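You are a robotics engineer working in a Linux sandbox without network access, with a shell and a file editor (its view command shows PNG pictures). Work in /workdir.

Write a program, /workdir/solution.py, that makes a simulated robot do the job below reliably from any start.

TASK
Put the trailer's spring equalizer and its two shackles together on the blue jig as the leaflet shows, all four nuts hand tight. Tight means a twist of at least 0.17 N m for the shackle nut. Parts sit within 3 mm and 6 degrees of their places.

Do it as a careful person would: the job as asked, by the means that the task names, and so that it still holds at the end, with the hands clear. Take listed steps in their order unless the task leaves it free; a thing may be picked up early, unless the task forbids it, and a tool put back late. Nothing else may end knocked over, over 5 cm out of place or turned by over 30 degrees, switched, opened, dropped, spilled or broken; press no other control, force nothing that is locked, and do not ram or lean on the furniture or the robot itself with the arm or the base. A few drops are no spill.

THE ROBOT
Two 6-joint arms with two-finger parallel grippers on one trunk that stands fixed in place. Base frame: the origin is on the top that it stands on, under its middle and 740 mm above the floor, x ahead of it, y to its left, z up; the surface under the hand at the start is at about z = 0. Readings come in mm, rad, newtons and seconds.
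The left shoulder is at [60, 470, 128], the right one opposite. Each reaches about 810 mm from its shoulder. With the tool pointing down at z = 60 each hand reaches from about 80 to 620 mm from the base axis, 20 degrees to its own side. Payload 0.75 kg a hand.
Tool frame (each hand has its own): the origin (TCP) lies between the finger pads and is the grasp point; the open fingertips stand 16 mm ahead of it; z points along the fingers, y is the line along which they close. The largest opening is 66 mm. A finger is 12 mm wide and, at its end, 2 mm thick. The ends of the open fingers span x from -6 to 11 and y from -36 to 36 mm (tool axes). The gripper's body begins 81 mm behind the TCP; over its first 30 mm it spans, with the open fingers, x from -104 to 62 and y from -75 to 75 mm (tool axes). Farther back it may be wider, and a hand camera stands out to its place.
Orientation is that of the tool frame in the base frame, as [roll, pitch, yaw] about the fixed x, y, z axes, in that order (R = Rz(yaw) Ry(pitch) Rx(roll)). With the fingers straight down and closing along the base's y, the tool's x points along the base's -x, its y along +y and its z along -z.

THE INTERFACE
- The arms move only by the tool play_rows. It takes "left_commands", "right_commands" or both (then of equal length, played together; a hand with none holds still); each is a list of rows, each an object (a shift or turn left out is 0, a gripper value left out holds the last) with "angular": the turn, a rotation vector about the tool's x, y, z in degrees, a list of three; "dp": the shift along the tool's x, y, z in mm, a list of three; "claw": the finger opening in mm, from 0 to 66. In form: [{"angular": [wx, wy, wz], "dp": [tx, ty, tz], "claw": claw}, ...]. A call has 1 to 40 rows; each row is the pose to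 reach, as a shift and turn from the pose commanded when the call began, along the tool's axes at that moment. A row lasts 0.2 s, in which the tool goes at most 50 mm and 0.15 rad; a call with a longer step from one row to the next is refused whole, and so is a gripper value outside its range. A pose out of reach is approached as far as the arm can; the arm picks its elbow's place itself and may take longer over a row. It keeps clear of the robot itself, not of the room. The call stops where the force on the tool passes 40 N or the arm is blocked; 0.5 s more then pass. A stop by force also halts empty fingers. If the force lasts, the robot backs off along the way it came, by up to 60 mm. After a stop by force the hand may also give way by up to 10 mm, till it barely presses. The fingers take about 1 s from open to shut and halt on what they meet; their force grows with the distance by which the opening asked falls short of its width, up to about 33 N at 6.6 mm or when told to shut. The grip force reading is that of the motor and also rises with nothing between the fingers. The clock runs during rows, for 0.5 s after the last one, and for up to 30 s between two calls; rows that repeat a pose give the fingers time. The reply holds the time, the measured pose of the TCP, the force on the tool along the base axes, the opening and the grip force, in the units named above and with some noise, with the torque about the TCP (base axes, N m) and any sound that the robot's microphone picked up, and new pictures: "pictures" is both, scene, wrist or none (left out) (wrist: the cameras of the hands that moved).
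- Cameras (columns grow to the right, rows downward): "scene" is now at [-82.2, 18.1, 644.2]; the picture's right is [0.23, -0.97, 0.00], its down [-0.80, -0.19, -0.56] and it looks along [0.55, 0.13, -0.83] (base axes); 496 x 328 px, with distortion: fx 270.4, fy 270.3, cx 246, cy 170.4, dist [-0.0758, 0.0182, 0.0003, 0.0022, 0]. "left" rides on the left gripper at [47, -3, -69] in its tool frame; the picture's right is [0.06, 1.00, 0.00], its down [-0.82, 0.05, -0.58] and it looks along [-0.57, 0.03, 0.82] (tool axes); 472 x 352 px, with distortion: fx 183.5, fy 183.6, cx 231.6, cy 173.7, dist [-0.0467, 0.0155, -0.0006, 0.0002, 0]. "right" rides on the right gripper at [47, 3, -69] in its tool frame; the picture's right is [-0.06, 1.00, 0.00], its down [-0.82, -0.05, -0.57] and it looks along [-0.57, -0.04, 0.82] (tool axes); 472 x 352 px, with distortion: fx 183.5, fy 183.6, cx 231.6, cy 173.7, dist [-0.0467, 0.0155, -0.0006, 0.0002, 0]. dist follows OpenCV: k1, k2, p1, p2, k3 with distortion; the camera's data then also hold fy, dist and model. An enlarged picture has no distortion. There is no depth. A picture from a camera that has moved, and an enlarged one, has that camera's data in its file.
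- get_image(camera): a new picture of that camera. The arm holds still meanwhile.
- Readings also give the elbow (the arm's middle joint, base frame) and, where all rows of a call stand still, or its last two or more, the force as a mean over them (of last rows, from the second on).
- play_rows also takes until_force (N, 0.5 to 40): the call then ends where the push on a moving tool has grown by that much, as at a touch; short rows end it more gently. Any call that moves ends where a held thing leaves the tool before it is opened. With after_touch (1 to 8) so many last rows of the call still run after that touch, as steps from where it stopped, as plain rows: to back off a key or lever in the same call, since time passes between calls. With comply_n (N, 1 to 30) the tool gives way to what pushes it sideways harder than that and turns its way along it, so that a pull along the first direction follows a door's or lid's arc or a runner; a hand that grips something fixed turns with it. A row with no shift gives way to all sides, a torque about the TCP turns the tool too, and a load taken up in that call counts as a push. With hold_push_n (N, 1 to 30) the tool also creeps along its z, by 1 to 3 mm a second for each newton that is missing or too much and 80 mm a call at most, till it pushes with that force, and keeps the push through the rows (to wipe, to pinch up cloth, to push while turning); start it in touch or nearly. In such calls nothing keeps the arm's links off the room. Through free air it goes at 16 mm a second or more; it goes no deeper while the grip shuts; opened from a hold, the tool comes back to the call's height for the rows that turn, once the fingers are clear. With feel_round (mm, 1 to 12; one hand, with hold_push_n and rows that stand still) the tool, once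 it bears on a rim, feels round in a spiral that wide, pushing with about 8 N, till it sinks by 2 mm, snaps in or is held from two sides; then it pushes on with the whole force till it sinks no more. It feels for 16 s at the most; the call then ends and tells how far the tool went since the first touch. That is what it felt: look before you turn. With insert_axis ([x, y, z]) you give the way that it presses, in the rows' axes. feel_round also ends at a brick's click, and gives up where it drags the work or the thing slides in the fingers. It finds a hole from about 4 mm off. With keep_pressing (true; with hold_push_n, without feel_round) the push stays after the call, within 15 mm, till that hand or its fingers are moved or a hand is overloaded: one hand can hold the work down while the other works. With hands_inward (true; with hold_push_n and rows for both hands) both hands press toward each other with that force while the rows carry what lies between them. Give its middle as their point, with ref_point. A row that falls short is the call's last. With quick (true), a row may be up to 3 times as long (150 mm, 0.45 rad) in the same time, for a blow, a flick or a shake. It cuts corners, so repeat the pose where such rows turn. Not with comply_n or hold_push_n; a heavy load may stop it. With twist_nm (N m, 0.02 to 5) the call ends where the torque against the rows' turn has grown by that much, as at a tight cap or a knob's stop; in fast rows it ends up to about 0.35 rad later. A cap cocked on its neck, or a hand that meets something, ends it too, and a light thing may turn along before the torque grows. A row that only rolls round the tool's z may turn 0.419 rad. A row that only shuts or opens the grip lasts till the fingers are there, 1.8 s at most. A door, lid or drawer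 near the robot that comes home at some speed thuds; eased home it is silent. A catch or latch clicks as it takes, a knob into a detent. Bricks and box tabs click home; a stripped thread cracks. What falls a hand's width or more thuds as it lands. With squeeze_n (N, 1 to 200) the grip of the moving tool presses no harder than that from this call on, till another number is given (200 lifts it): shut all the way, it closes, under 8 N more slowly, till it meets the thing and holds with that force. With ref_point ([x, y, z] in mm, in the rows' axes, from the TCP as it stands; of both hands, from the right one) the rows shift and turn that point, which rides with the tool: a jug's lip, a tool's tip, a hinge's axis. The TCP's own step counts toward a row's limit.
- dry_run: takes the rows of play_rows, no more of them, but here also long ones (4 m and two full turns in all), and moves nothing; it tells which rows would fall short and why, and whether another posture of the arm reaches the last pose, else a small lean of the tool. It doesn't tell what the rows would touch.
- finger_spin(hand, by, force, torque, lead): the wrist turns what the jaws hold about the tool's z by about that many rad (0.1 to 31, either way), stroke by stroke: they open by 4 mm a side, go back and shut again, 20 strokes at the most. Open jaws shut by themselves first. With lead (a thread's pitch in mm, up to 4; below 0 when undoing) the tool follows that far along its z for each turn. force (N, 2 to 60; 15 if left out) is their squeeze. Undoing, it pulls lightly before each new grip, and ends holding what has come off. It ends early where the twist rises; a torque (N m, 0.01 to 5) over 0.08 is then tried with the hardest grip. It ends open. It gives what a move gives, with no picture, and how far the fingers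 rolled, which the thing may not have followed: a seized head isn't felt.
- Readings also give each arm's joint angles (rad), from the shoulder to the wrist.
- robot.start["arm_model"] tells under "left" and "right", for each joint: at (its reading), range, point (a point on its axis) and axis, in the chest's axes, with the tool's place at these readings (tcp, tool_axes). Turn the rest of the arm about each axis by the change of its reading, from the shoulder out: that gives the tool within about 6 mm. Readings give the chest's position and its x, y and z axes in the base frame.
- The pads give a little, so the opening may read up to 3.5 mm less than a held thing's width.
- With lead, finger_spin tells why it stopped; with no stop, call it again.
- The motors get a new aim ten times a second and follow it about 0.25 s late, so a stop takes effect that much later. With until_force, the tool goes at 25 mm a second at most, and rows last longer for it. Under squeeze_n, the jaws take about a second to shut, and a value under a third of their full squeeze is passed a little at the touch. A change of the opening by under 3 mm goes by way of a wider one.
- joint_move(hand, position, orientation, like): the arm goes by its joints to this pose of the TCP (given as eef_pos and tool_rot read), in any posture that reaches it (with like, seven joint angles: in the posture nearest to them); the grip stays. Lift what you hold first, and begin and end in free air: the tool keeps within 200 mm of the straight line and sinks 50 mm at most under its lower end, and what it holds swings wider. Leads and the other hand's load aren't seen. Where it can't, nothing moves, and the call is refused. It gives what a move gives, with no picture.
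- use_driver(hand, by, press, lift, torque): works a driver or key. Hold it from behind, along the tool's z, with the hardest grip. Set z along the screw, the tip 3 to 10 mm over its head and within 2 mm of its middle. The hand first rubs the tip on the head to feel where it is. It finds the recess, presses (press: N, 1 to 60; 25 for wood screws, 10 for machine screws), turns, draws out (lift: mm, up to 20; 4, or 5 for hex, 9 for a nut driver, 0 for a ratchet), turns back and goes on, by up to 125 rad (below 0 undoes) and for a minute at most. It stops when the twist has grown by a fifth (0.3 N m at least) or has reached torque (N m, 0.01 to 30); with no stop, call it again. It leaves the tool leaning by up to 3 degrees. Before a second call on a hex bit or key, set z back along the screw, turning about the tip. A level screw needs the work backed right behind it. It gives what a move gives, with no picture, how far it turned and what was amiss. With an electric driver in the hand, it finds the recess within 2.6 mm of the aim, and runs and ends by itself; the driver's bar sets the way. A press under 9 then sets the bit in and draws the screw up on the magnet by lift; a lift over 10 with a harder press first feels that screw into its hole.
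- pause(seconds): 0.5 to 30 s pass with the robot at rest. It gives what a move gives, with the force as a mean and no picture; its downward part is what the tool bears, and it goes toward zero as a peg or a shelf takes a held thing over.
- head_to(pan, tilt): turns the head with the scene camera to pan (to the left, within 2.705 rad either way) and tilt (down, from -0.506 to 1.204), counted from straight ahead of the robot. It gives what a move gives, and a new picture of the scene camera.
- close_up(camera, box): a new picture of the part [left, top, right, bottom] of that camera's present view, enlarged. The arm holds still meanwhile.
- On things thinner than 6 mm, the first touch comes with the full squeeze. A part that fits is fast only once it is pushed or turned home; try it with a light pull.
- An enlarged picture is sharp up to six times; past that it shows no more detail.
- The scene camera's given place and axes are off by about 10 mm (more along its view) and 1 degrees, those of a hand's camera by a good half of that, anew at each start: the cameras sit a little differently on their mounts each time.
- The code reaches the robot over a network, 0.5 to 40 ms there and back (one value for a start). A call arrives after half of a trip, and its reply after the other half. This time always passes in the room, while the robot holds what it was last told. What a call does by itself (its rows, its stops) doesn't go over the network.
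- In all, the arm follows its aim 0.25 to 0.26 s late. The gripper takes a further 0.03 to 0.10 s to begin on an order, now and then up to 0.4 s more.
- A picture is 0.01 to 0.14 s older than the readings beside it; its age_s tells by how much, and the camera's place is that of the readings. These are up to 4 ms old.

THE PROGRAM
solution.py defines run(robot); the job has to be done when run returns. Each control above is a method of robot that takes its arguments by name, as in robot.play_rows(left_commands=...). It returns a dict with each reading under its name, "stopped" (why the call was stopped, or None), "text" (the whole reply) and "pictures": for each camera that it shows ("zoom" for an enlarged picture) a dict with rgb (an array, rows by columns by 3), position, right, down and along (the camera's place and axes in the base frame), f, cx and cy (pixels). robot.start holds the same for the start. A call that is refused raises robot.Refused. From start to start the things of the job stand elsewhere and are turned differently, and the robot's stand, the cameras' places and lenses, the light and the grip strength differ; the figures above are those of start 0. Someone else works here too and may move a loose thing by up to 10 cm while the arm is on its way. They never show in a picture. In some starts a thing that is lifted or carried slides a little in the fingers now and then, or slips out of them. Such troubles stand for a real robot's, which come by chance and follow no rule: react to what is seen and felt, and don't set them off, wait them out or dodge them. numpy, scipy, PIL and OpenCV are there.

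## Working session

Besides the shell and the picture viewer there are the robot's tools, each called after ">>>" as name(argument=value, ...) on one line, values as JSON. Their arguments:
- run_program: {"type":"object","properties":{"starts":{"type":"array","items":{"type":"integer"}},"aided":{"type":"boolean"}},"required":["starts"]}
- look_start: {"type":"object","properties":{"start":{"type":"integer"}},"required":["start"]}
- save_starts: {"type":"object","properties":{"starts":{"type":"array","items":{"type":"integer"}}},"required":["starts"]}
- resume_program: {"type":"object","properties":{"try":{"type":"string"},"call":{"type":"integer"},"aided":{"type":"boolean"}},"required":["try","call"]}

Start 0 reads:
time: 0.0
left_eef_pos: [352.4, 41.5, 221.3]
left_tool_rot: [3.129, -0.009, -3.141]
left_ft_force: [-1.6, 1.2, -1.1]
left_ft_torque: [-0.01, -0.05, 0.02]
left_width: 66.1
left_grip_force: 0.0
left_joint angles: [0.972, 0.707, 0.0, 0.513, 0.0, 1.937, 0.972]
left_elbow: [195.0, 272.0, 318.0]
right_eef_pos: [340.7, -243.2, 224.1]
right_tool_rot: [-3.138, -0.007, -3.142]
right_ft_force: [0.6, -0.3, -1.0]
right_ft_torque: [-0.05, 0.05, 0.01]
right_width: 66.1
right_grip_force: 0.1
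right_joint angles: [0.679, 0.01, 0.0, 1.573, 0.002, 1.567, 0.679]
right_elbow: [108.9, -430.9, 427.0]
chest position: [0.0, 0.0, 128.2]
chest axes: [[1.0, 0.0, 0.0], [0.0, 1.0, 0.0], [0.0, 0.0, 1.0]]
head pan, tilt: [0.229, 0.972]
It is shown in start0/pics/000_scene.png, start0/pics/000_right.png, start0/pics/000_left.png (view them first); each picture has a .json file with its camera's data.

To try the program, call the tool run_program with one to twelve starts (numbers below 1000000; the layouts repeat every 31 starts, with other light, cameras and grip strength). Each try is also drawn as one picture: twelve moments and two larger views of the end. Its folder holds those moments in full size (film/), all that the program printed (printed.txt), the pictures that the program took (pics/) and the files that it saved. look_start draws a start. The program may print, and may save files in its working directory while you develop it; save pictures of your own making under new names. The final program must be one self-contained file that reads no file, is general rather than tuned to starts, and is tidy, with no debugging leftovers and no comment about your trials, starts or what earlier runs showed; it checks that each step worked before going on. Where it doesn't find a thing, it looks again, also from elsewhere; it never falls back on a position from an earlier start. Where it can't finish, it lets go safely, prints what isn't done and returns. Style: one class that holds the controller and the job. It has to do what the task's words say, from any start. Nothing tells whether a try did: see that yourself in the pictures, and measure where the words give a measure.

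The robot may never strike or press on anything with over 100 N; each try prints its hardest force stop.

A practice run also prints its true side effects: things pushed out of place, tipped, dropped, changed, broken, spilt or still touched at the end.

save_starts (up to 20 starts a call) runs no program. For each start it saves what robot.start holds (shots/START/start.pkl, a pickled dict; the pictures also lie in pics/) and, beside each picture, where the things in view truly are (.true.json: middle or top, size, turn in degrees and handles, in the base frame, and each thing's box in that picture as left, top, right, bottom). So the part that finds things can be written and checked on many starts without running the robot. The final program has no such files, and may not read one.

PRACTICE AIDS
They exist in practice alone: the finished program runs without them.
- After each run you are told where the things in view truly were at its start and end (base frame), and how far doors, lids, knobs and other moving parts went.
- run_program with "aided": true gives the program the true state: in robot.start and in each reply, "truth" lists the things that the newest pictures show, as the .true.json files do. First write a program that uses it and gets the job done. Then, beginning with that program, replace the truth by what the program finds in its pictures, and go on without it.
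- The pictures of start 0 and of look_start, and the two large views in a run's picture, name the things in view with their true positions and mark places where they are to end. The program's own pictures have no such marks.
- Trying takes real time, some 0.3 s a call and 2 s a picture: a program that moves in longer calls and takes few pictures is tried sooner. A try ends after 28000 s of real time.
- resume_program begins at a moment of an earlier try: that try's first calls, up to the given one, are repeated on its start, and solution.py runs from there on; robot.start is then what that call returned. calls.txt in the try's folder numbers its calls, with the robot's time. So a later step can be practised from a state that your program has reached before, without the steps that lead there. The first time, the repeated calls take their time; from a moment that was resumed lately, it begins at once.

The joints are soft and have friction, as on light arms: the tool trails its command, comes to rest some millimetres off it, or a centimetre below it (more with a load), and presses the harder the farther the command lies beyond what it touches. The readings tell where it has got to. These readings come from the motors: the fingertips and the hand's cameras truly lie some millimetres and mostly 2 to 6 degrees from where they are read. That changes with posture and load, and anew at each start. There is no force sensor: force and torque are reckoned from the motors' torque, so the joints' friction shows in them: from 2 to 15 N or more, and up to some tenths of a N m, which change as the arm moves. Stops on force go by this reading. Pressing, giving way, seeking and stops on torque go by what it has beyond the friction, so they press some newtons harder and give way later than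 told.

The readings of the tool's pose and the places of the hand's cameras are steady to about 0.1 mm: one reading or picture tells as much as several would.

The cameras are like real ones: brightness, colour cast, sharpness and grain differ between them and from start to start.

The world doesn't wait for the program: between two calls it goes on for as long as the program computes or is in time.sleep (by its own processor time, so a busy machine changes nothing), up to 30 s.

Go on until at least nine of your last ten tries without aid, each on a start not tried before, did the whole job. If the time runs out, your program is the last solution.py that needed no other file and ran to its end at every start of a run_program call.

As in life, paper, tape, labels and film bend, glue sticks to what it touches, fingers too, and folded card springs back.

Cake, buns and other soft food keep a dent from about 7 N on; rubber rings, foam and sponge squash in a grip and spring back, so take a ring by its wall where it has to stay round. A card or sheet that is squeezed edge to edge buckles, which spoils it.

```bash
cd /workdir && ls -laR . | head -50 && cat start0/pics/*.json && nproc && free -g && python3 -V
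```

```text
.:
total 16
drwxr-xr-x  4 agent agent 4096 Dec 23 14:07 .
drwxr-xr-x 22 root  root  4096 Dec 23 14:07 ..
drwxr-xr-x  2 agent agent 4096 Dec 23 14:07 pics
drwxr-xr-x  3 agent agent 4096 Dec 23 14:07 start0

./pics:
total 8
drwxr-xr-x 2 agent agent 4096 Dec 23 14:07 .
drwxr-xr-x 4 agent agent 4096 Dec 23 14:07 ..

./start0:
total 12
drwxr-xr-x 3 agent agent 4096 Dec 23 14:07 .
drwxr-xr-x 4 agent agent 4096 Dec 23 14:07 ..
drwxr-xr-x 2 agent agent 4096 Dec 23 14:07 pics

./start0/pics:
total 732
drwxr-xr-x 2 agent agent   4096 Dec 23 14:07 .
drwxr-xr-x 3 agent agent   4096 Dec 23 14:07 ..
-rw-r--r-- 1 agent agent    272 Jan  1  1970 000_left.json
-rw-r--r-- 1 agent agent 244196 Jan  1  1970 000_left.png
-rw-r--r-- 1 agent agent    276 Jan  1  1970 000_right.json
-rw-r--r-- 1 agent agent 227612 Jan  1  1970 000_right.png
-rw-r--r-- 1 agent agent    271 Jan  1  1970 000_scene.json
-rw-r--r-- 1 agent agent 252035 Jan  1  1970 000_scene.png
{"position": [305.4, 37.7, 290.2], "right": [-0.0602, 0.9981, 0.0128], "down": [0.8212, 0.0423, 0.569], "along": [0.5674, 0.0447, -0.8222], "f": 183.5, "cx": 231.6, "cy": 173.7, "fy": 183.6, "dist": [-0.0467, 0.0155, -0.0006, 0.0002, 0], "model": "radial", "age_s": 0.043}{"position": [294.3, -240.0, 293.8], "right": [0.0595, 0.9982, -0.0053], "down": [0.821, -0.0458, 0.5692], "along": [0.5679, -0.0382, -0.8222], "f": 183.5, "cx": 231.6, "cy": 173.7, "fy": 183.6, "dist": [-0.0467, 0.0155, -0.0006, 0.0002, 0], "model": "radial", "age_s": 0.024}{"position": [-82.2, 18.1, 644.2], "right": [0.2273, -0.9738, 0.0], "down": [-0.8043, -0.1878, -0.5638], "along": [0.549, 0.1282, -0.8259], "f": 270.4, "cx": 246.0, "cy": 170.4, "fy": 270.3, "dist": [-0.0758, 0.0182, 0.0003, 0.0022, 0], "model": "radial", "age_s": 0.026}2
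               total        used        free      shared  buff/cache   available
Mem:               3           0           3           0           0           3
Swap:              0           0           0
Python 3.13.15
```

View /workdir/start0/pics/000_scene.png

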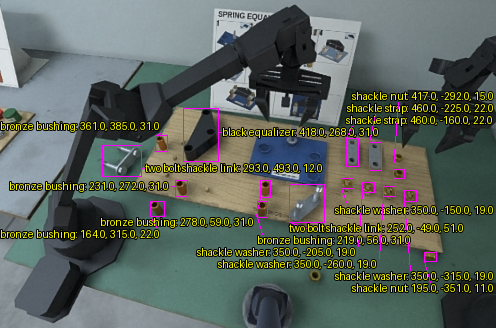

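View /workdir/start0/pics/000_right.png

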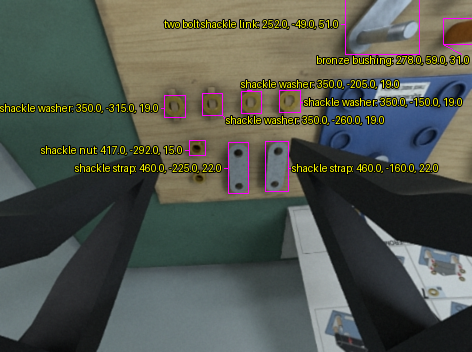

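View /workdir/start0/pics/000_left.png

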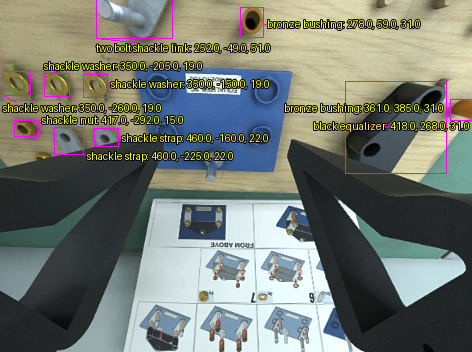

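>>> save_starts(starts=[0,1,2,3,4,5,6,7,8,9,10,11,12,13,14,15])

```text
shots/0: start.pkl, pics/000_scene.true.json, pics/000_right.true.json, pics/000_left.true.json
shots/1: start.pkl, pics/000_scene.true.json, pics/000_right.true.json, pics/000_left.true.json
shots/2: start.pkl, pics/000_scene.true.json, pics/000_right.true.json, pics/000_left.true.json
shots/3: start.pkl, pics/000_scene.true.json, pics/000_right.true.json, pics/000_left.true.json
shots/4: start.pkl, pics/000_scene.true.json, pics/000_right.true.json, pics/000_left.true.json
shots/5: start.pkl, pics/000_scene.true.json, pics/000_right.true.json, pics/000_left.true.json
shots/6: start.pkl, pics/000_scene.true.json, pics/000_right.true.json, pics/000_left.true.json
shots/7: start.pkl, pics/000_scene.true.json, pics/000_right.true.json, pics/000_left.true.json
shots/8: start.pkl, pics/000_scene.true.json, pics/000_right.true.json, pics/000_left.true.json
shots/9: start.pkl, pics/000_scene.true.json, pics/000_right.true.json, pics/000_left.true.json
shots/10: start.pkl, pics/000_scene.true.json, pics/000_right.true.json, pics/000_left.true.json
shots/11: start.pkl, pics/000_scene.true.json, pics/000_right.true.json, pics/000_left.true.json
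shots/12: start.pkl, pics/000_scene.true.json, pics/000_right.true.json, pics/000_left.true.json
shots/13: start.pkl, pics/000_scene.true.json, pics/000_right.true.json, pics/000_left.true.json
shots/14: start.pkl, pics/000_scene.true.json, pics/000_right.true.json, pics/000_left.true.json
shots/15: start.pkl, pics/000_scene.true.json, pics/000_right.true.json, pics/000_left.true.json
```

>>> look_start(start=1)

```text
time: 0.0
left_eef_pos: [352.7, 38.7, 220.3]
left_tool_rot: [3.128, -0.009, 3.141]
left_ft_force: [0.0, -1.5, 1.0]
left_ft_torque: [0.08, 0.04, 0.01]
left_width: 65.9
left_grip_force: 0.0
left_joint angles: [0.974, 0.731, 0.0, 0.468, 0.0, 1.957, 0.974]
left_elbow: [196.8, 266.9, 310.8]
right_eef_pos: [305.5, -179.4, 264.2]
right_tool_rot: [-3.136, -0.007, -3.138]
right_ft_force: [0.4, 0.2, 0.2]
right_ft_torque: [-0.03, -0.03, 0.0]
right_width: 65.9
right_grip_force: 0.1
right_joint angles: [0.869, 0.086, 0.0, 1.344, 0.002, 1.719, 0.866]
right_elbow: [114.9, -405.0, 422.0]
chest position: [0.1, 0.1, 128.1]
chest axes: [[1.0, 0.0004, 0.0], [-0.0004, 1.0, 0.0], [0.0, 0.0, 1.0]]
head pan, tilt: [-0.08, 1.058]
pictures: runs/002_start1/pics/000_scene.png, runs/002_start1/pics/000_right.png, runs/002_start1/pics/000_left.png
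```

```bash
cd /workdir && ls shots/0 shots/0/pics && cat shots/0/pics/000_scene.true.json && python3 -c "
import pickle
d=pickle.load(open('shots/0/start.pkl','rb'))
for k,v in d.items():
    if k!='pictures': print(k,':',v)
for k,v in d['pictures'].items():
    print(k,{a:(b if a!='rgb' else b.shape) for a,b in v.items()})
"; pip list 2>/dev/null; which gcc g++ cc
```

```text
shots/0:
pics
start.pkl

shots/0/pics:
000_left.json
000_left.png
000_left.true.json
000_right.json
000_right.png
000_right.true.json
000_scene.json
000_scene.png
000_scene.true.json
{"time_s": 0.0, "things": [{"name": "black equalizer", "centre": [418.0, 268.0, 31.0], "size": [178.0, 72.0, 44.0], "yaw": 178.0, "tilt": 0, "foot_top_z": [9.0, 53.0], "box": [183, 108, 218, 161]}, {"name": "two bolt shackle link", "centre": [293.0, 493.0, 12.0], "size": [32.0, 98.0, 83.0], "yaw": -102.0, "tilt": 98, "foot_top_z": [-9.0, 33.0], "box": [102, 145, 141, 176]}, {"name": "shackle strap", "centre": [460.0, -160.0, 22.0], "size": [32.0, 98.0, 6.0], "yaw": -90.0, "tilt": 0, "foot_top_z": [19.0, 25.0], "box": [346, 138, 358, 166]}, {"name": "two bolt shackle link", "centre": [252.0, -49.0, 51.0], "size": [32.0, 98.0, 83.0], "yaw": -128.0, "tilt": 0, "foot_top_z": [9.0, 92.0], "box": [289, 184, 324, 222]}, {"name": "shackle strap", "centre": [460.0, -225.0, 22.0], "size": [32.0, 98.0, 6.0], "yaw": -90.0, "tilt": 0, "foot_top_z": [19.0, 25.0], "box": [369, 142, 381, 170]}, {"name": "bronze bushing", "centre": [278.0, 59.0, 31.0], "size": [22.0, 22.0, 44.0], "yaw": 60.0, "tilt": 0, "foot_top_z": [9.0, 53.0], "box": [260, 180, 270, 197]}, {"name": "bronze bushing", "centre": [231.0, 272.0, 31.0], "size": [22.0, 22.0, 44.0], "yaw": -127.0, "tilt": 0, "foot_top_z": [9.0, 53.0], "box": [175, 180, 187, 196]}, {"name":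 "bronze bushing", "centre": [164.0, 315.0, 22.0], "size": [22.0, 22.0, 44.0], "yaw": -114.0, "tilt": 0, "foot_top_z": [0.0, 44.0], "box": [150, 201, 164, 216]}, {"name": "bronze bushing", "centre": [219.0, 56.0, 31.0], "size": [22.0, 22.0, 44.0], "yaw": 135.0, "tilt": 0, "foot_top_z": [9.0, 53.0], "box": [257, 201, 267, 217]}, {"name": "bronze bushing", "centre": [361.0, 385.0, 31.0], "size": [22.0, 22.0, 44.0], "yaw": -112.0, "tilt": 0, "foot_top_z": [9.0, 53.0], "box": [155, 135, 167, 151]}, {"name": "shackle washer", "centre": [350.0, -150.0, 19.0], "size": [29.0, 29.0, 3.0], "yaw": -90.0, "tilt": 0, "foot_top_z": [17.0, 20.0], "box": [341, 178, 353, 188]}, {"name": "shackle washer", "centre": [350.0, -205.0, 19.0], "size": [29.0, 29.0, 3.0], "yaw": -90.0, "tilt": 0, "foot_top_z": [17.0, 20.0], "box": [362, 182, 374, 192]}, {"name": "shackle washer", "centre": [350.0, -260.0, 19.0], "size": [29.0, 29.0, 3.0], "yaw": -90.0, "tilt": 0, "foot_top_z": [17.0, 20.0], "box": [383, 186, 395, 196]}, {"name": "shackle washer", "centre": [350.0, -315.0, 19.0], "size": [29.0, 29.0, 3.0], "yaw": -90.0, "tilt": 0, "foot_top_z": [17.0, 20.0], "box": [404, 190, 416, 201]}, {"name": "shackle nut", "centre": [417.0, -292.0, 15.0], "size": [25.0, 22.0, 12.0], "yaw": 26.0, "tilt": 0, "foot_top_z": [9.0, 21.0], "box": [393, 169, 404, 178]}, {"name": "shackle nut", "centre": [195.0, -351.0, 11.0], "size": [25.0, 22.0, 12.0], "yaw": -98.0, "tilt": 90, "foot_top_z": [-5.0, 28.0], "box": [424, 252, 436, 261]}]}stopped : None
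text : time: 0.0
left_eef_pos: [352.4, 41.5, 221.3]
left_tool_rot: [3.129, -0.009, -3.141]
left_ft_force: [-1.6, 1.2, -1.1]
left_ft_torque: [-0.01, -0.05, 0.02]
left_width: 66.1
left_grip_force: 0.0
left_joint angles: [0.972, 0.707, 0.0, 0.513, 0.0, 1.937, 0.972]
left_elbow: [195.0, 272.0, 318.0]
right_eef_pos: [340.7, -243.2, 224.1]
right_tool_rot: [-3.138, -0.007, -3.142]
right_ft_force: [0.6, -0.3, -1.0]
right_ft_torque: [-0.05, 0.05, 0.01]
right_width: 66.1
right_grip_force: 0.1
right_joint angles: [0.679, 0.01, 0.0, 1.573, 0.002, 1.567, 0.679]
right_elbow: [108.9, -430.9, 427.0]
chest position: [0.0, 0.0, 128.2]
chest axes: [[1.0, 0.0, 0.0], [0.0, 1.0, 0.0], [0.0, 0.0, 1.0]]
head pan, tilt: [0.229, 0.972]
time : 0.0
left_eef_pos : [352.4, 41.5, 221.3]
left_tool_rot : [3.129, -0.009, -3.141]
left_ft_force : [-1.6, 1.2, -1.1]
left_ft_torque : [-0.01, -0.05, 0.02]
left_width : 66.1
left_grip_force : 0.0
left_joint angles : [0.972, 0.707, 0.0, 0.513, 0.0, 1.937, 0.972]
left_elbow : [195.0, 272.0, 318.0]
right_eef_pos : [340.7, -243.2, 224.1]
right_tool_rot : [-3.138, -0.007, -3.142]
right_ft_force : [0.6, -0.3, -1.0]
right_ft_torque : [-0.05, 0.05, 0.01]
right_width : 66.1
right_grip_force : 0.1
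right_joint angles : [0.679, 0.01, 0.0, 1.573, 0.002, 1.567, 0.679]
right_elbow : [108.9, -430.9, 427.0]
chest position : [0.0, 0.0, 128.2]
chest axes : [[1.0, 0.0, 0.0], [0.0, 1.0, 0.0], [0.0, 0.0, 1.0]]
head pan, tilt : [0.229, 0.972]
arm_model : {'left': {'at': [0.97215, 0.70599, 0.0, 0.5133, 0.00017, 1.93784, 0.97145], 'range': [[-3.05433, 3.05433], [-1.81514, 1.22173], [0.0, 0.0], [0.03491, 3.10669], [-3.05433, 3.05433], [-1.8326, 2.19911], [-3.05433, 3.05433]], 'point': [[60.0, 470.0, -48.0], [60.0, 470.0, 0.0], [60.0, 470.0, 0.0], [195.2, 271.8, 189.7], [301.0, 116.6, 258.5], [353.9, 39.1, 293.0], [353.0, 40.4, 188.2]], 'axis': [[0.0, 0.0, -1.0], [0.8261, 0.5635, 0.0], [0.0, 0.0, 0.0], [0.8261, 0.5635, 0.0], [-0.529, 0.7756, -0.3443], [0.8262, 0.5634, -0.0002], [0.0089, -0.0127, 0.9999]], 'slides': [False, False, False, False, False, False, False], 'tcp': [352.2, 41.6, 93.2], 'tool_axes': [[-1.0, 0.0, 0.0081], [0.0001, 0.9999, 0.0127], [-0.0081, 0.0127, -0.9999]]}, 'right': {'at': [0.67893, 0.01082, 0.0, 1.57202, 0.00192, 1.56783, 0.67841], 'range': [[-3.05433, 3.05433], [-1.81514, 1.22173], [0.0, 0.0], [0.03491, 3.10669], [-3.05433, 3.05433], [-1.8326, 2.19911], [-3.05433, 3.05433]], 'point': [[60.0, -470.0, -48.0], [60.0, -470.0, 0.0], [60.0, -470.0, 0.0], [108.8, -430.6, 299.4], [264.5, -305.0, 297.0], [342.3, -242.2, 295.8], [341.4, -242.6, 191.0]], 'axis': [[0.0, 0.0, 1.0], [-0.628, 0.7782, 0.0], [0.0, 0.0, 0.0], [-0.628, 0.7782, 0.0], [0.7782, 0.6279, -0.012], [-0.628, 0.7782, 0.0019], [-0.0083, -0.0043, -1.0]], 'slides': [False, False, False, False, False, False, False], 'tcp': [340.7, -243.1, 96.0], 'tool_axes': [[-1.0, 0.0002, 0.0075], [0.0002, 1.0, -0.0043], [-0.0075, -0.0043, -1.0]]}}
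scene {'position': array([-82.2,  18.1, 644.2]), 'right': array([ 0.2273, -0.9738,  0.    ]), 'down': array([-0.8043, -0.1878, -0.5638]), 'along': array([ 0.549 ,  0.1282, -0.8259]), 'f': 270.4, 'cx': 246.0, 'cy': 170.4, 'fy': 270.3, 'dist': array([-0.0758,  0.0182,  0.0003,  0.0022,  0.    ]), 'model': 'radial', 'age_s': 0.026, 'rgb': (328, 496, 3)}
right {'position': array([ 294.3, -240. ,  293.8]), 'right': array([ 0.0595,  0.9982, -0.0053]), 'down': array([ 0.821 , -0.0458,  0.5692]), 'along': array([ 0.5679, -0.0382, -0.8222]), 'f': 183.5, 'cx': 231.6, 'cy': 173.7, 'fy': 183.6, 'dist': array([-0.0467,  0.0155, -0.0006,  0.0002,  0.    ]), 'model': 'radial', 'age_s': 0.024, 'rgb': (352, 472, 3)}
left {'position': array([305.4,  37.7, 290.2]), 'right': array([-0.0602,  0.9981,  0.0128]), 'down': array([0.8212, 0.0423, 0.569 ]), 'along': array([ 0.5674,  0.0447, -0.8222]), 'f': 183.5, 'cx': 231.6, 'cy': 173.7, 'fy': 183.6, 'dist': array([-0.0467,  0.0155, -0.0006,  0.0002,  0.    ]), 'model': 'radial', 'age_s': 0.043, 'rgb': (352, 472, 3)}which: no gcc in (/usr/local/sbin:/usr/local/bin:/usr/sbin:/usr/bin:/sbin:/bin)
which: no g++ in (/usr/local/sbin:/usr/local/bin:/usr/sbin:/usr/bin:/sbin:/bin)
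which: no cc in (/usr/local/sbin:/usr/local/bin:/usr/sbin:/usr/bin:/sbin:/bin)
```

```bash
cd /workdir && python3 -c "
import cv2,numpy as np
ims=[cv2.imread(f'shots/{i}/pics/000_scene.png') for i in range(16)]
for k in range(2):
    a=ims[k*8:k*8+8]+[ims[0]*0]
    cv2.imwrite(f'pics/m{k}.png',np.vstack([np.hstack(a[r*3:r*3+3]) for r in range(3)]))
"
```

```text
(no output)
```

View /workdir/pics/m0.png

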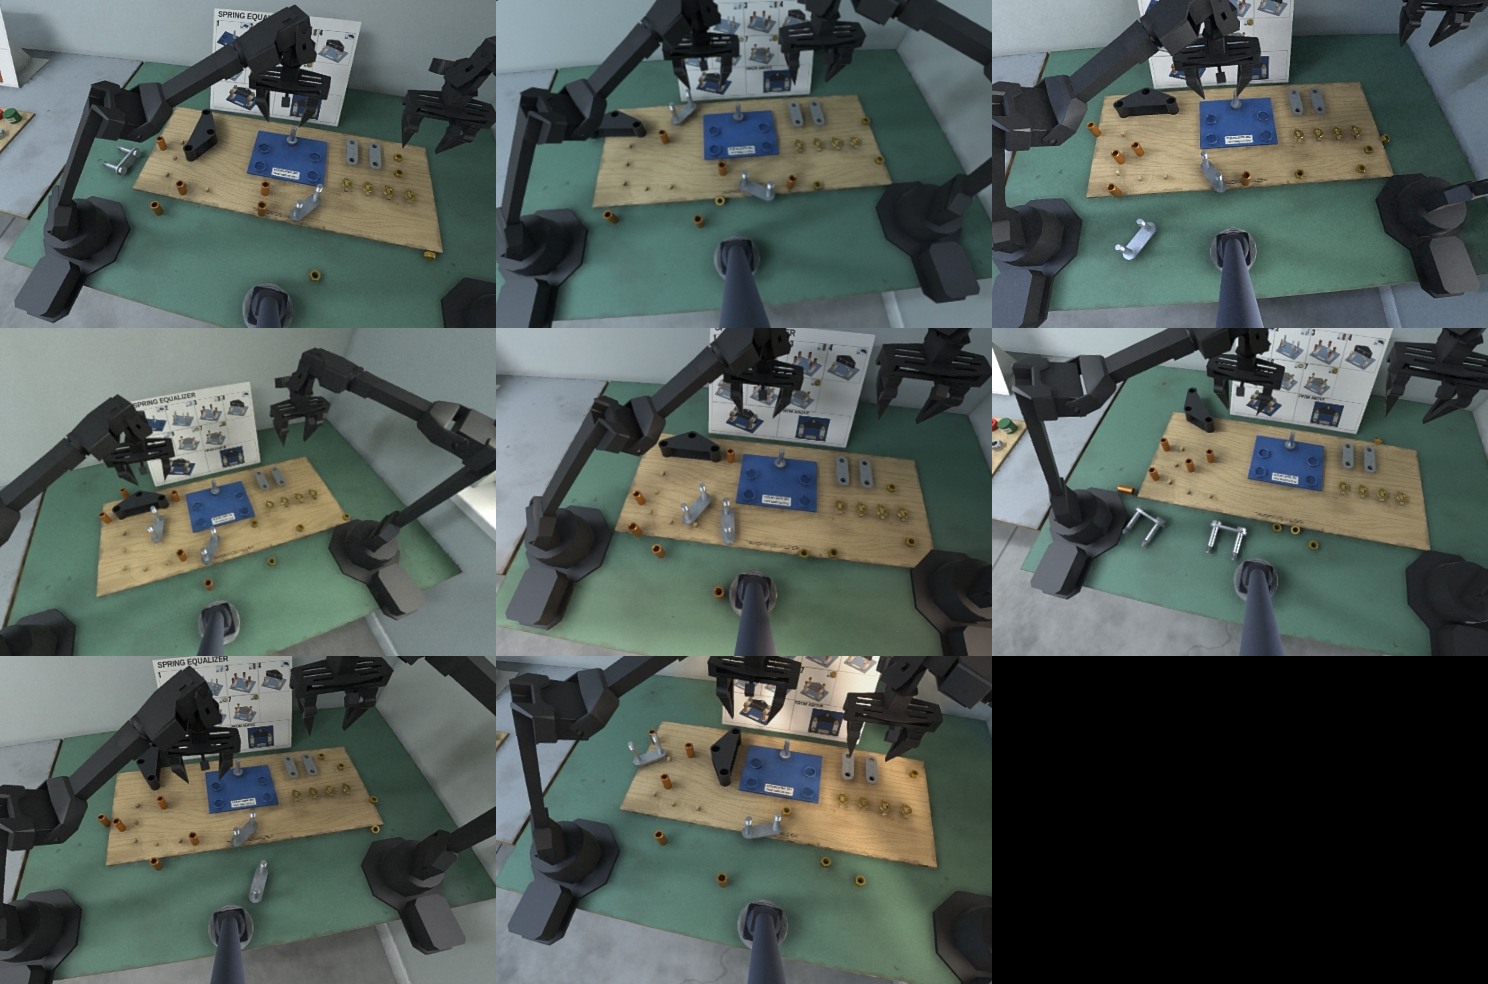

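View /workdir/pics/m1.png

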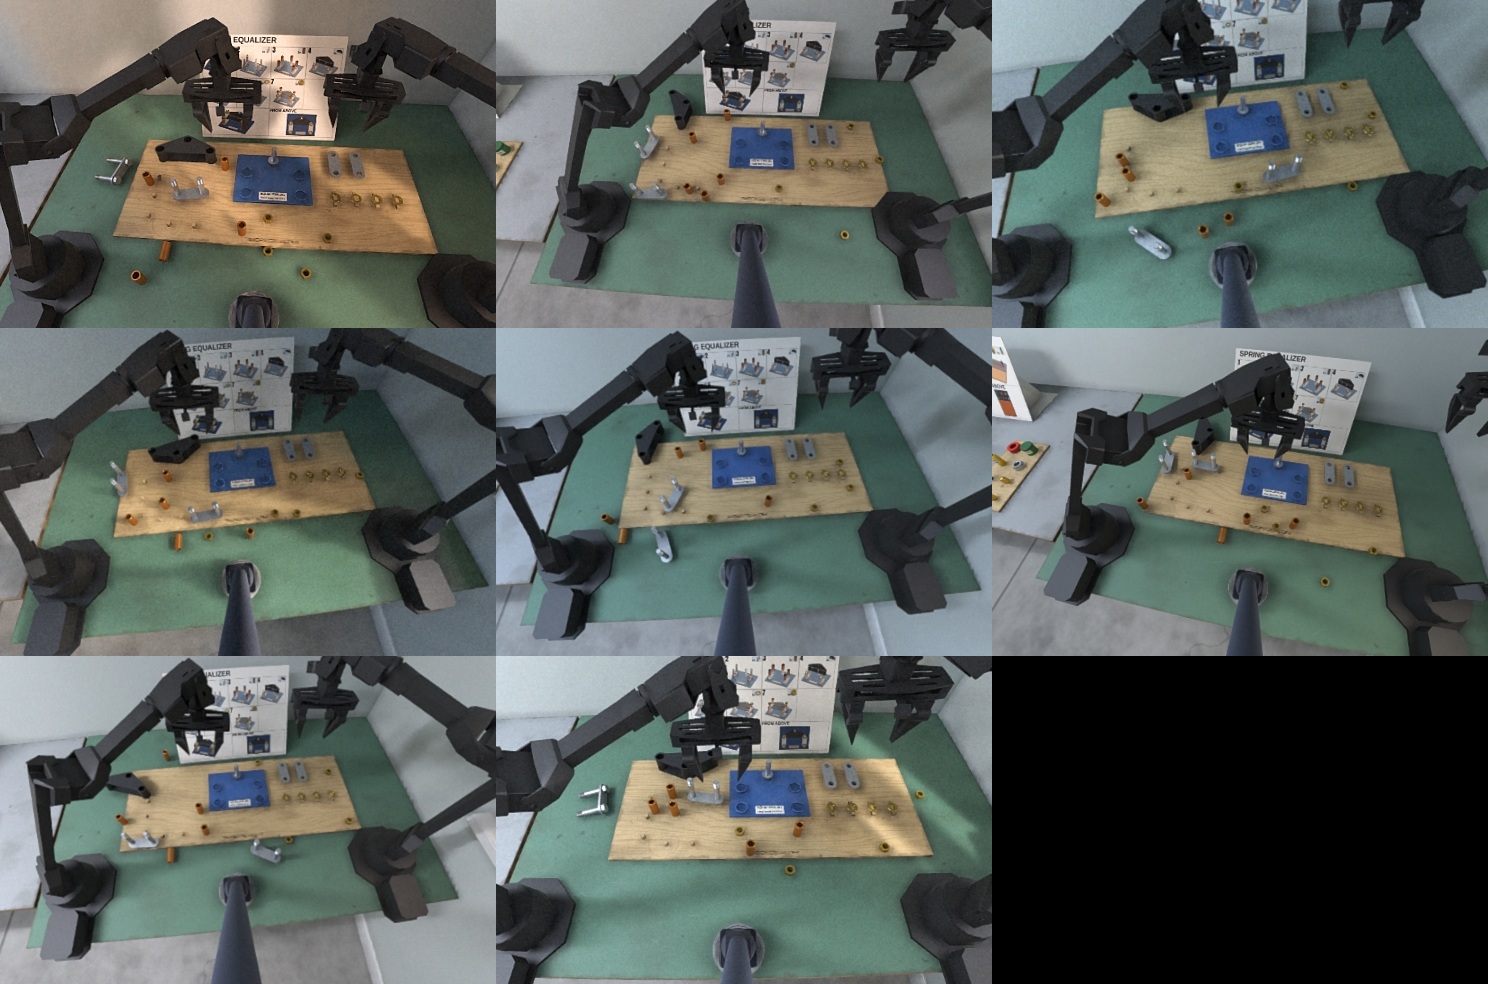

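```bash
cd /workdir && cat > solution.py <<'EOF'
import numpy as np, cv2
def run(robot):
    print([m for m in dir(robot) if not m.startswith('_')])
    L=[{"dp":[0,30*(i+1),-5*(i+1)]} for i in range(12)]
    R=[{"dp":[0,-15*(i+1),-5*(i+1)]} for i in range(12)]
    r=robot.play_rows(left_commands=L,right_commands=R,pictures="both")
    print(r['text']); print(r.keys())
    for box in ([205,0,365,125],[208,5,290,65],[280,10,365,75],[205,55,290,120],[275,60,360,125],[240,120,335,190],[335,130,425,205],[280,175,335,230],[170,100,230,165],[95,135,175,185],[245,172,285,222],[410,240,450,270],[130,150,230,220]):
        r=robot.close_up(camera="scene",box=box)
        print(r['text']); print({k:(v if k!='rgb' else v.shape) for k,v in r['pictures']['zoom'].items()})
        if 'truth' in r: print(r['truth'])
EOF
python3 - <<'EOF'
import json
for i in range(16):
    seen={}
    for c in ('scene','left','right'):
        for t in json.load(open(f'/workdir/shots/{i}/pics/000_{c}.true.json'))['things']:
            seen[(t['name'],tuple(t['centre']))]=t
    print('--',i)
    for k,t in sorted(seen.items()):
        print('  ',t['name'],t['centre'],t['yaw'],t['tilt'],t['foot_top_z'], {a:b for a,b in t.items() if a not in ('name','centre','yaw','tilt','foot_top_z','box','size')})
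    if i==3: break
EOF
```

```text
-- 0
   black equalizer [418.0, 268.0, 31.0] 178.0 0 [9.0, 53.0] {}
   bronze bushing [164.0, 315.0, 22.0] -114.0 0 [0.0, 44.0] {}
   bronze bushing [219.0, 56.0, 31.0] 135.0 0 [9.0, 53.0] {}
   bronze bushing [231.0, 272.0, 31.0] -127.0 0 [9.0, 53.0] {}
   bronze bushing [278.0, 59.0, 31.0] 60.0 0 [9.0, 53.0] {}
   bronze bushing [361.0, 385.0, 31.0] -112.0 0 [9.0, 53.0] {}
   shackle nut [195.0, -351.0, 11.0] -98.0 90 [-5.0, 28.0] {}
   shackle nut [417.0, -292.0, 15.0] 26.0 0 [9.0, 21.0] {}
   shackle strap [460.0, -225.0, 22.0] -90.0 0 [19.0, 25.0] {}
   shackle strap [460.0, -160.0, 22.0] -90.0 0 [19.0, 25.0] {}
   shackle washer [350.0, -315.0, 19.0] -90.0 0 [17.0, 20.0] {}
   shackle washer [350.0, -260.0, 19.0] -90.0 0 [17.0, 20.0] {}
   shackle washer [350.0, -205.0, 19.0] -90.0 0 [17.0, 20.0] {}
   shackle washer [350.0, -150.0, 19.0] -90.0 0 [17.0, 20.0] {}
   two bolt shackle link [252.0, -49.0, 51.0] -128.0 0 [9.0, 92.0] {}
   two bolt shackle link [293.0, 493.0, 12.0] -102.0 98 [-9.0, 33.0] {}
-- 1
   black equalizer [411.0, 327.0, 31.0] -94.0 0 [9.0, 53.0] {}
   bronze bushing [97.0, 84.0, 22.0] -109.0 0 [0.0, 44.0] {}
   bronze bushing [124.0, 303.0, 22.0] -114.0 0 [0.0, 44.0] {}
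   bronze bushing [179.0, -154.0, 31.0] 163.0 0 [9.0, 53.0] {}
   bronze bushing [233.0, 20.0, 31.0] -14.0 0 [9.0, 53.0] {}
   bronze bushing [351.0, 181.0, 31.0] -167.0 0 [9.0, 53.0] {}
   shackle nut [152.0, 32.0, 11.0] 36.0 35 [-3.0, 26.0] {}
   shackle nut [233.0, -418.0, 15.0] 13.0 0 [9.0, 21.0] {}
   shackle strap [410.0, -275.0, 22.0] -90.0 0 [19.0, 25.0] {}
   shackle strap [410.0, -210.0, 22.0] -90.0 0 [19.0, 25.0] {}
   shackle washer [300.0, -365.0, 19.0] -90.0 0 [17.0, 20.0] {}
   shackle washer [300.0, -310.0, 19.0] -90.0 0 [17.0, 20.0] {}
   shackle washer [300.0, -255.0, 19.0] -90.0 0 [17.0, 20.0] {}
   shackle washer [300.0, -200.0, 19.0] -90.0 0 [17.0, 20.0] {}
   two bolt shackle link [169.0, -63.0, 51.0] 150.0 0 [9.0, 92.0] {}
   two bolt shackle link [441.0, 128.0, 51.0] -133.0 0 [9.0, 92.0] {}
-- 2
   black equalizer [435.0, 220.0, 31.0] -90.0 0 [9.0, 53.0] {}
   bronze bushing [164.0, 282.0, 31.0] -90.0 0 [9.0, 53.0] {}
   bronze bushing [172.0, -42.0, 31.0] 5.0 0 [9.0, 53.0] {}
   bronze bushing [257.0, 283.0, 31.0] 46.0 0 [9.0, 53.0] {}
   bronze bushing [277.0, 233.0, 31.0] -177.0 0 [9.0, 53.0] {}
   bronze bushing [351.0, 363.0, 31.0] 158.0 0 [9.0, 53.0] {}
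   shackle nut [185.0, -347.0, 15.0] -33.0 0 [9.0, 21.0] {}
   shackle nut [240.0, -385.0, 15.0] -178.0 0 [9.0, 21.0] {}
   shackle strap [410.0, -275.0, 22.0] -90.0 0 [19.0, 25.0] {}
   shackle strap [410.0, -210.0, 22.0] -90.0 0 [19.0, 25.0] {}
   shackle washer [300.0, -365.0, 19.0] -90.0 0 [17.0, 20.0] {}
   shackle washer [300.0, -310.0, 19.0] -90.0 0 [17.0, 20.0] {}
   shackle washer [300.0, -255.0, 19.0] -90.0 0 [17.0, 20.0] {}
   shackle washer [300.0, -200.0, 19.0] -90.0 0 [17.0, 20.0] {}
   two bolt shackle link [41.0, 216.0, 42.0] 52.0 0 [0.0, 83.0] {}
   two bolt shackle link [189.0, 38.0, 51.0] 119.0 0 [9.0, 92.0] {}
-- 3
   black equalizer [435.0, 170.0, 31.0] -90.0 0 [9.0, 53.0] {}
   bronze bushing [100.0, 5.0, 22.0] 19.0 0 [0.0, 44.0] {}
   bronze bushing [202.0, 62.0, 31.0] 22.0 0 [9.0, 53.0] {}
   bronze bushing [407.0, 291.0, 31.0] -109.0 0 [9.0, 53.0] {}
   bronze bushing [425.0, 53.0, 31.0] 84.0 0 [9.0, 53.0] {}
   bronze bushing [502.0, 230.0, 22.0] 151.0 0 [0.0, 44.0] {}
   shackle nut [178.0, -476.0, 15.0] 142.0 0 [9.0, 21.0] {}
   shackle nut [188.0, -310.0, 15.0] 57.0 0 [9.0, 21.0] {}
   shackle strap [410.0, -325.0, 22.0] -90.0 0 [19.0, 25.0] {}
   shackle strap [410.0, -260.0, 22.0] -90.0 0 [19.0, 25.0] {}
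   shackle washer [300.0, -415.0, 19.0] -90.0 0 [17.0, 20.0] {}
   shackle washer [300.0, -360.0, 19.0] -90.0 0 [17.0, 20.0] {}
   shackle washer [300.0, -305.0, 19.0] -90.0 0 [17.0, 20.0] {}
   shackle washer [300.0, -250.0, 19.0] -90.0 0 [17.0, 20.0] {}
   two bolt shackle link [201.0, -24.0, 51.0] 54.0 0 [9.0, 92.0] {}
   two bolt shackle link [319.0, 124.0, 51.0] 76.0 0 [9.0, 92.0] {}
```

>>> run_program(starts=[0], aided=true)

```text
start 0: the program ran to its end; ended at 3 s after 14 calls; force stops 0; side effects: none; picture: runs/003_start0/film.png
truly, at the start (base frame, mm): black equalizer middle [418.0, 268.0, 31.0], turned 178.0 degrees; two bolt shackle link middle [293.0, 493.0, 12.0], turned -102.0 degrees; shackle strap middle [460.0, -160.0, 22.0], turned -90.0 degrees; two bolt shackle link middle [252.0, -49.0, 51.0], turned -128.0 degrees; shackle strap middle [460.0, -225.0, 22.0], turned -90.0 degrees; bronze bushing middle [278.0, 59.0, 31.0], turned 60.0 degrees; bronze bushing middle [231.0, 272.0, 31.0], turned -127.0 degrees; bronze bushing middle [164.0, 315.0, 22.0], turned -114.0 degrees; bronze bushing middle [219.0, 56.0, 31.0], turned 135.0 degrees; bronze bushing middle [361.0, 385.0, 31.0], turned -112.0 degrees; shackle washer middle [350.0, -150.0, 19.0], turned -90.0 degrees; shackle washer middle [350.0, -205.0, 19.0], turned -90.0 degrees; shackle washer middle [350.0, -260.0, 19.0], turned -90.0 degrees; shackle washer middle [350.0, -315.0, 19.0], turned -90.0 degrees; shackle nut middle [417.0, -292.0, 15.0], turned 26.0 degrees; shackle nut middle [195.0, -351.0, 11.0], turned -98.0 degrees
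truly, at the end (base frame, mm): black equalizer middle [418.0, 268.0, 31.0], turned 178.0 degrees; two bolt shackle link middle [293.0, 493.0, 12.0], turned -102.0 degrees; shackle strap middle [460.0, -160.0, 22.0], turned -90.0 degrees; two bolt shackle link middle [252.0, -49.0, 51.0], turned -128.0 degrees; shackle strap middle [460.0, -225.0, 22.0], turned -90.0 degrees; bronze bushing middle [278.0, 59.0, 31.0], turned 60.0 degrees; bronze bushing middle [231.0, 272.0, 31.0], turned -127.0 degrees; bronze bushing middle [164.0, 315.0, 22.0], turned -114.0 degrees; bronze bushing middle [219.0, 56.0, 31.0], turned 135.0 degrees; bronze bushing middle [361.0, 385.0, 31.0], turned -112.0 degrees; shackle washer middle [350.0, -150.0, 19.0], turned -90.0 degrees; shackle washer middle [350.0, -205.0, 19.0], turned -90.0 degrees; shackle washer middle [350.0, -260.0, 19.0], turned -90.0 degrees; shackle washer middle [350.0, -315.0, 19.0], turned -90.0 degrees; shackle nut middle [417.0, -292.0, 15.0], turned 26.0 degrees; shackle nut middle [195.0, -351.0, 11.0], turned -98.0 degrees
ray([-82.2,  18.1, 644.2]), 'right': array([ 0.2273, -0.9738,  0.    ]), 'down': array([-0.8043, -0.1878, -0.5638]), 'along': array([ 0.549 ,  0.1282, -0.8259]), 'f': 1231.2, 'cx': 553.6, 'cy': 94.4, 'age_s': 0.038, 'rgb': (324, 496, 3)}
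[{'name': 'black equalizer', 'centre': [418.0, 268.0, 31.0], 'size': [178.0, 72.0, 44.0], 'yaw': 178.0, 'tilt': 0, 'foot_top_z': [9.0, 53.0]}, {'name': 'two bolt shackle link', 'centre': [293.0, 493.0, 12.0], 'size': [32.0, 98.0, 83.0], 'yaw': -102.0, 'tilt': 98, 'foot_top_z': [-9.0, 33.0]}, {'name': 'shackle strap', 'centre': [460.0, -160.0, 22.0], 'size': [32.0, 98.0, 6.0], 'yaw': -90.0, 'tilt': 0, 'foot_top_z': [19.0, 25.0]}, {'name': 'two bolt shackle link', 'centre': [252.0, -49.0, 51.0], 'size': [32.0, 98.0, 83.0], 'yaw': -128.0, 'tilt': 0, 'foot_top_z': [9.0, 92.0]}, {'name': 'shackle strap', 'centre': [460.0, -225.0, 22.0], 'size': [32.0, 98.0, 6.0], 'yaw': -90.0, 'tilt': 0, 'foot_top_z': [19.0, 25.0]}, {'name': 'bronze bushing', 'centre': [278.0, 59.0, 31.0], 'size': [22.0, 22.0, 44.0], 'yaw': 60.0, 'tilt': 0, 'foot_top_z': [9.0, 53.0]}, {'name': 'bronze bushing', 'centre': [231.0, 272.0, 31.0], 'size': [22.0, 22.0, 44.0], 'yaw': -127.0, 'tilt': 0, 'foot_top_z': [9.0, 53.0]}, {'name': 'bronze bushing', 'centre': [164.0, 315.0, 22.0], 'size': [22.0, 22.0, 44.0], 'yaw': -114.0, 'tilt': 0, 'foot_top_z': [0.0, 44.0]}, {'name': 'bronze bushing', 'centre': [219.0, 56.0, 31.0], 'size': [22.0, 22.0, 44.0], 'yaw': 135.0, 'tilt': 0, 'foot_top_z': [9.0, 53.0]}, {'name': 'bronze bushing', 'centre': [361.0, 385.0, 31.0], 'size': [22.0, 22.0, 44.0], 'yaw': -112.0, 'tilt': 0, 'foot_top_z': [9.0, 53.0]}, {'name': 'shackle washer', 'centre': [350.0, -150.0, 19.0], 'size': [29.0, 29.0, 3.0], 'yaw': -90.0, 'tilt': 0, 'foot_top_z': [17.0, 20.0]}, {'name': 'shackle washer', 'centre': [350.0, -205.0, 19.0], 'size': [29.0, 29.0, 3.0], 'yaw': -90.0, 'tilt': 0, 'foot_top_z': [17.0, 20.0]}, {'name': 'shackle washer', 'centre': [350.0, -260.0, 19.0], 'size': [29.0, 29.0, 3.0], 'yaw': -90.0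, 'tilt': 0, 'foot_top_z': [17.0, 20.0]}, {'name': 'shackle washer', 'centre': [350.0, -315.0, 19.0], 'size': [29.0, 29.0, 3.0], 'yaw': -90.0, 'tilt': 0, 'foot_top_z': [17.0, 20.0]}, {'name': 'shackle nut', 'centre': [417.0, -292.0, 15.0], 'size': [25.0, 22.0, 12.0], 'yaw': 26.0, 'tilt': 0, 'foot_top_z': [9.0, 21.0]}, {'name': 'shackle nut', 'centre': [195.0, -351.0, 11.0], 'size': [25.0, 22.0, 12.0], 'yaw': -98.0, 'tilt': 90, 'foot_top_z': [-5.0, 28.0]}]
```

```bash
cd /workdir && ls -R runs/003_start0 | head -60; head -c 5000 runs/003_start0/printed.txt; cat runs/003_start0/calls.txt | cut -c1-200; cat > mont.py <<'EOF'
import sys,cv2,numpy as np
def mont(files,out,cols=3,scale=1.0):
    ims=[cv2.imread(f) if isinstance(f,str) else f for f in files]
    h=max(i.shape[0] for i in ims);w=max(i.shape[1] for i in ims)
    rows=(len(ims)+cols-1)//cols
    M=np.zeros((rows*h,cols*w,3),np.uint8)
    for k,i in enumerate(ims):
        r,c=divmod(k,cols);M[r*h:r*h+i.shape[0],c*w:c*w+i.shape[1]]=i
        if isinstance(files[k],str): cv2.putText(M,files[k].split('/')[-1][:-4],(c*w+3,r*h+12),0,0.4,(0,255,255),1)
    if scale!=1: M=cv2.resize(M,None,fx=scale,fy=scale,interpolation=cv2.INTER_AREA if scale<1 else cv2.INTER_CUBIC)
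    cv2.imwrite(out,M)
if __name__=='__main__':
    mont(sys.argv[4:],sys.argv[1],int(sys.argv[2]),float(sys.argv[3]))
EOF
python3 mont.py pics/a.png 3 1 $(ls runs/003_start0/pics/*zoom*.png | head -6); python3 mont.py pics/b.png 3 1 $(ls runs/003_start0/pics/*zoom*.png | tail -7)
```

```text
runs/003_start0:
calls.txt
film
film.png
pics
printed.txt
solution.py

runs/003_start0/film:
00_0s.png
01_0s.png
02_0s.png
03_3s.png
04_3s.png
05_3s.png
06_3s.png
07_3s.png
08_3s.png
09_3s.png
10_3s.png
11_3s.png

runs/003_start0/pics:
000_left.json
000_left.png
000_right.json
000_right.png
000_scene.json
000_scene.png
001_left.json
001_left.png
001_right.json
001_right.png
001_scene.json
001_scene.png
002_zoom.json
002_zoom.png
003_zoom.json
003_zoom.png
004_zoom.json
004_zoom.png
005_zoom.json
005_zoom.png
006_zoom.json
006_zoom.png
007_zoom.json
007_zoom.png
008_zoom.json
008_zoom.png
009_zoom.json
009_zoom.png
010_zoom.json
010_zoom.png
011_zoom.json
011_zoom.png
012_zoom.json
012_zoom.png
013_zoom.json
013_zoom.png
014_zoom.json
['Refused', 'start']
time: 3.0
left_eef_pos: [356.3, 402.0, 280.5]
left_tool_rot: [-3.14, -0.016, -3.141]
left_ft_force: [10.5, -2.6, 3.5]
left_ft_torque: [0.01, -0.28, 0.06]
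left_width: 66.1
left_grip_force: 0.1
left_joint angles: [0.222, -0.161, 0.0, 1.576, 0.005, 1.742, 0.222]
left_elbow: [69.9, 468.0, 434.0]
right_eef_pos: [343.9, -420.9, 276.8]
right_tool_rot: [3.142, -0.028, 3.142]
right_ft_force: [1.2, 1.1, -7.0]
right_ft_torque: [-0.01, -0.3, -0.03]
right_width: 66.1
right_grip_force: 0.0
right_joint angles: [0.168, -0.208, 0.0, 1.635, 0.003, 1.74, 0.168]
right_elbow: [57.0, -471.1, 434.2]
left joints allow a turn about the tool's z of: [3.142, -2.793]
right joints allow a turn about the tool's z of: [2.793, -3.142]
chest position: [0.0, 0.0, 128.2]
chest axes: [[1.0, 0.0, 0.0], [0.0, 1.0, 0.0], [0.0, 0.0, 1.0]]
head pan, tilt: [0.229, 0.972]
dict_keys(['stopped', 'text', 'time', 'left_eef_pos', 'left_tool_rot', 'left_ft_force', 'left_ft_torque', 'left_width', 'left_grip_force', 'left_joint angles', 'left_elbow', 'right_eef_pos', 'right_tool_rot', 'right_ft_force', 'right_ft_torque', 'right_width', 'right_grip_force', 'right_joint angles', 'right_elbow', "left joints allow a turn about the tool's z of", "right joints allow a turn about the tool's z of", 'chest position', 'chest axes', 'head pan, tilt', 'truth', 'pictures'])
2.46 times; it has an f, cx and cy of its own
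{'position': array([-82.2,  18.1, 644.2]), 'right': array([ 0.2273, -0.9738,  0.    ]), 'down': array([-0.8043, -0.1878, -0.5638]), 'along': array([ 0.549 ,  0.1282, -0.8259]), 'f': 664.6, 'cx': 148.5, 'cy': 436.3, 'age_s': 0.013, 'rgb': (324, 496, 3)}
[{'name': 'black equalizer', 'centre': [418.0, 268.0, 31.0], 'size': [178.0, 72.0, 44.0], 'yaw': 178.0, 'tilt': 0, 'foot_top_z': [9.0, 53.0]}, {'name': 'two bolt shackle link', 'centre': [293.0, 493.0, 12.0], 'size': [32.0, 98.0, 83.0], 'yaw': -102.0, 'tilt': 98, 'foot_top_z': [-9.0, 33.0]}, {'name': 'shackle strap', 'centre': [460.0, -160.0, 22.0], 'size': [32.0, 98.0, 6.0], 'yaw': -90.0, 'tilt': 0, 'foot_top_z': [19.0, 25.0]}, {'name': 'two bolt shackle link', 'centre': [252.0, -49.0, 51.0], 'size': [32.0, 98.0, 83.0], 'yaw': -128.0, 'tilt': 0, 'foot_top_z': [9.0, 92.0]}, {'name': 'shackle strap', 'centre': [460.0, -225.0, 22.0], 'size': [32.0, 98.0, 6.0], 'yaw': -90.0, 'tilt': 0, 'foot_top_z': [19.0, 25.0]}, {'name': 'bronze bushing', 'centre': [278.0, 59.0, 31.0], 'size': [22.0, 22.0, 44.0], 'yaw': 60.0, 'tilt': 0, 'foot_top_z': [9.0, 53.0]}, {'name': 'bronze bushing', 'centre': [231.0, 272.0, 31.0], 'size': [22.0, 22.0, 44.0], 'yaw': -127.0, 'tilt': 0, 'foot_top_z': [9.0, 53.0]}, {'name': 'bronze bushing', 'centre': [164.0, 315.0, 22.0], 'size': [22.0, 22.0, 44.0], 'yaw': -114.0, 'tilt': 0, 'foot_top_z': [0.0, 44.0]}, {'name': 'bronze bushing', 'centre': [219.0, 56.0, 31.0], 'size': [22.0, 22.0, 44.0], 'yaw': 135.0, 'tilt': 0, 'foot_top_z': [9.0, 53.0]}, {'name': 'bronze bushing', 'centre': [361.0, 385.0, 31.0], 'size': [22.0, 22.0, 44.0], 'yaw': -112.0, 'tilt': 0, 'foot_top_z': [9.0, 53.0]}, {'name': 'shackle washer', 'centre': [350.0, -150.0, 19.0], 'size': [29.0, 29.0, 3.0], 'yaw': -90.0, 'tilt': 0, 'foot_top_z': [17.0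, 20.0]}, {'name': 'shackle washer', 'centre': [350.0, -205.0, 19.0], 'size': [29.0, 29.0, 3.0], 'yaw': -90.0, 'tilt': 0, 'foot_top_z': [17.0, 20.0]}, {'name': 'shackle washer', 'centre': [350.0, -260.0, 19.0], 'size': [29.0, 29.0, 3.0], 'yaw': -90.0, 'tilt': 0, 'foot_top_z': [17.0, 20.0]}, {'name': 'shackle washer', 'centre': [350.0, -315.0, 19.0], 'size': [29.0, 29.0, 3.0], 'yaw': -90.0, 'tilt': 0, 'foot_top_z': [17.0, 20.0]}, {'name': 'shackle nut', 'centre': [417.0, -292.0, 15.0], 'size': [25.0, 22.0, 12.0], 'yaw': 26.0, 'tilt': 0, 'foot_top_z': [9.0, 21.0]}, {'name': 'shackle nut', 'centre': [195.0, -351.0, 11.0], 'size': [25.0, 22.0, 12.0], 'yaw': -98.0, 'tilt': 90, 'foot_top_z': [-5.0, 28.0]}]
5.08 times; it has an f, cx and cy of its own
{'position': array([-82.2,  18.1, 644.2]), 'right': array([ 0.2273, -0.9738,  0.    ]), 'down': array([-0.8043, -0.1878, -0.5638]), 'along': array([ 0.549 ,  0.1282, -0.8259]), 'f': 1372.6, 'cx': 233.7, 'cy': 865.7, 'age_s': 0.043, 'rgb': (324, 496, 3)}
[{'name': 'black equalizer', 'centre': [418.0, 268.0, 31.0], 'size': [178.0, 72.0, 44.0], 'yaw': 178.0, 'tilt': 0, 'foot_top_z': [9.0, 53.0]}, {'name': 'two bolt shackle link', 'centre': [293.0, 493.0, 12.0], 'size': [32.0, 98.0, 83.0], 'yaw': -102.0, 'tilt': 98, 'foot_top_z': [-9.0, 33.0]}, {'name': 'shackle strap', 'centre': [460.0, -160.0, 22.0], 'size': [32.0, 98.0, 6.0], 'yaw': -90.0, 'tilt': 0, 'foot_top_z': [19.0, 25.0]}, {'name': 'two bolt shackle link', 'centre': [252.0, -49.0, 51.0], 'size': [32.0, 98.0, 83.0], 'yaw': -128.0, 'tilt': 0, 'foot_top_z': [9.0, 92.0]}, {'name': 'shackle strap', 'centre': [460.0, -225.0, 22.0], 'size': [32.0, 98.0, 6.0], 'yaw': -90.0, 'tilt': 0, 'foot_top_z': [19.0, 25.0]}, {'name': 'bronze bushing', 'centre': [278.0, 59.0, 31.0], 'size'1 3.0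 s play_rows
2 3.0 s close_up
3 3.0 s close_up
4 3.1 s close_up
5 3.1 s close_up
6 3.1 s close_up
7 3.1 s close_up
8 3.2 s close_up
9 3.2 s close_up
10 3.2 s close_up
11 3.3 s close_up
12 3.3 s close_up
13 3.3 s close_up
14 3.4 s close_up
```

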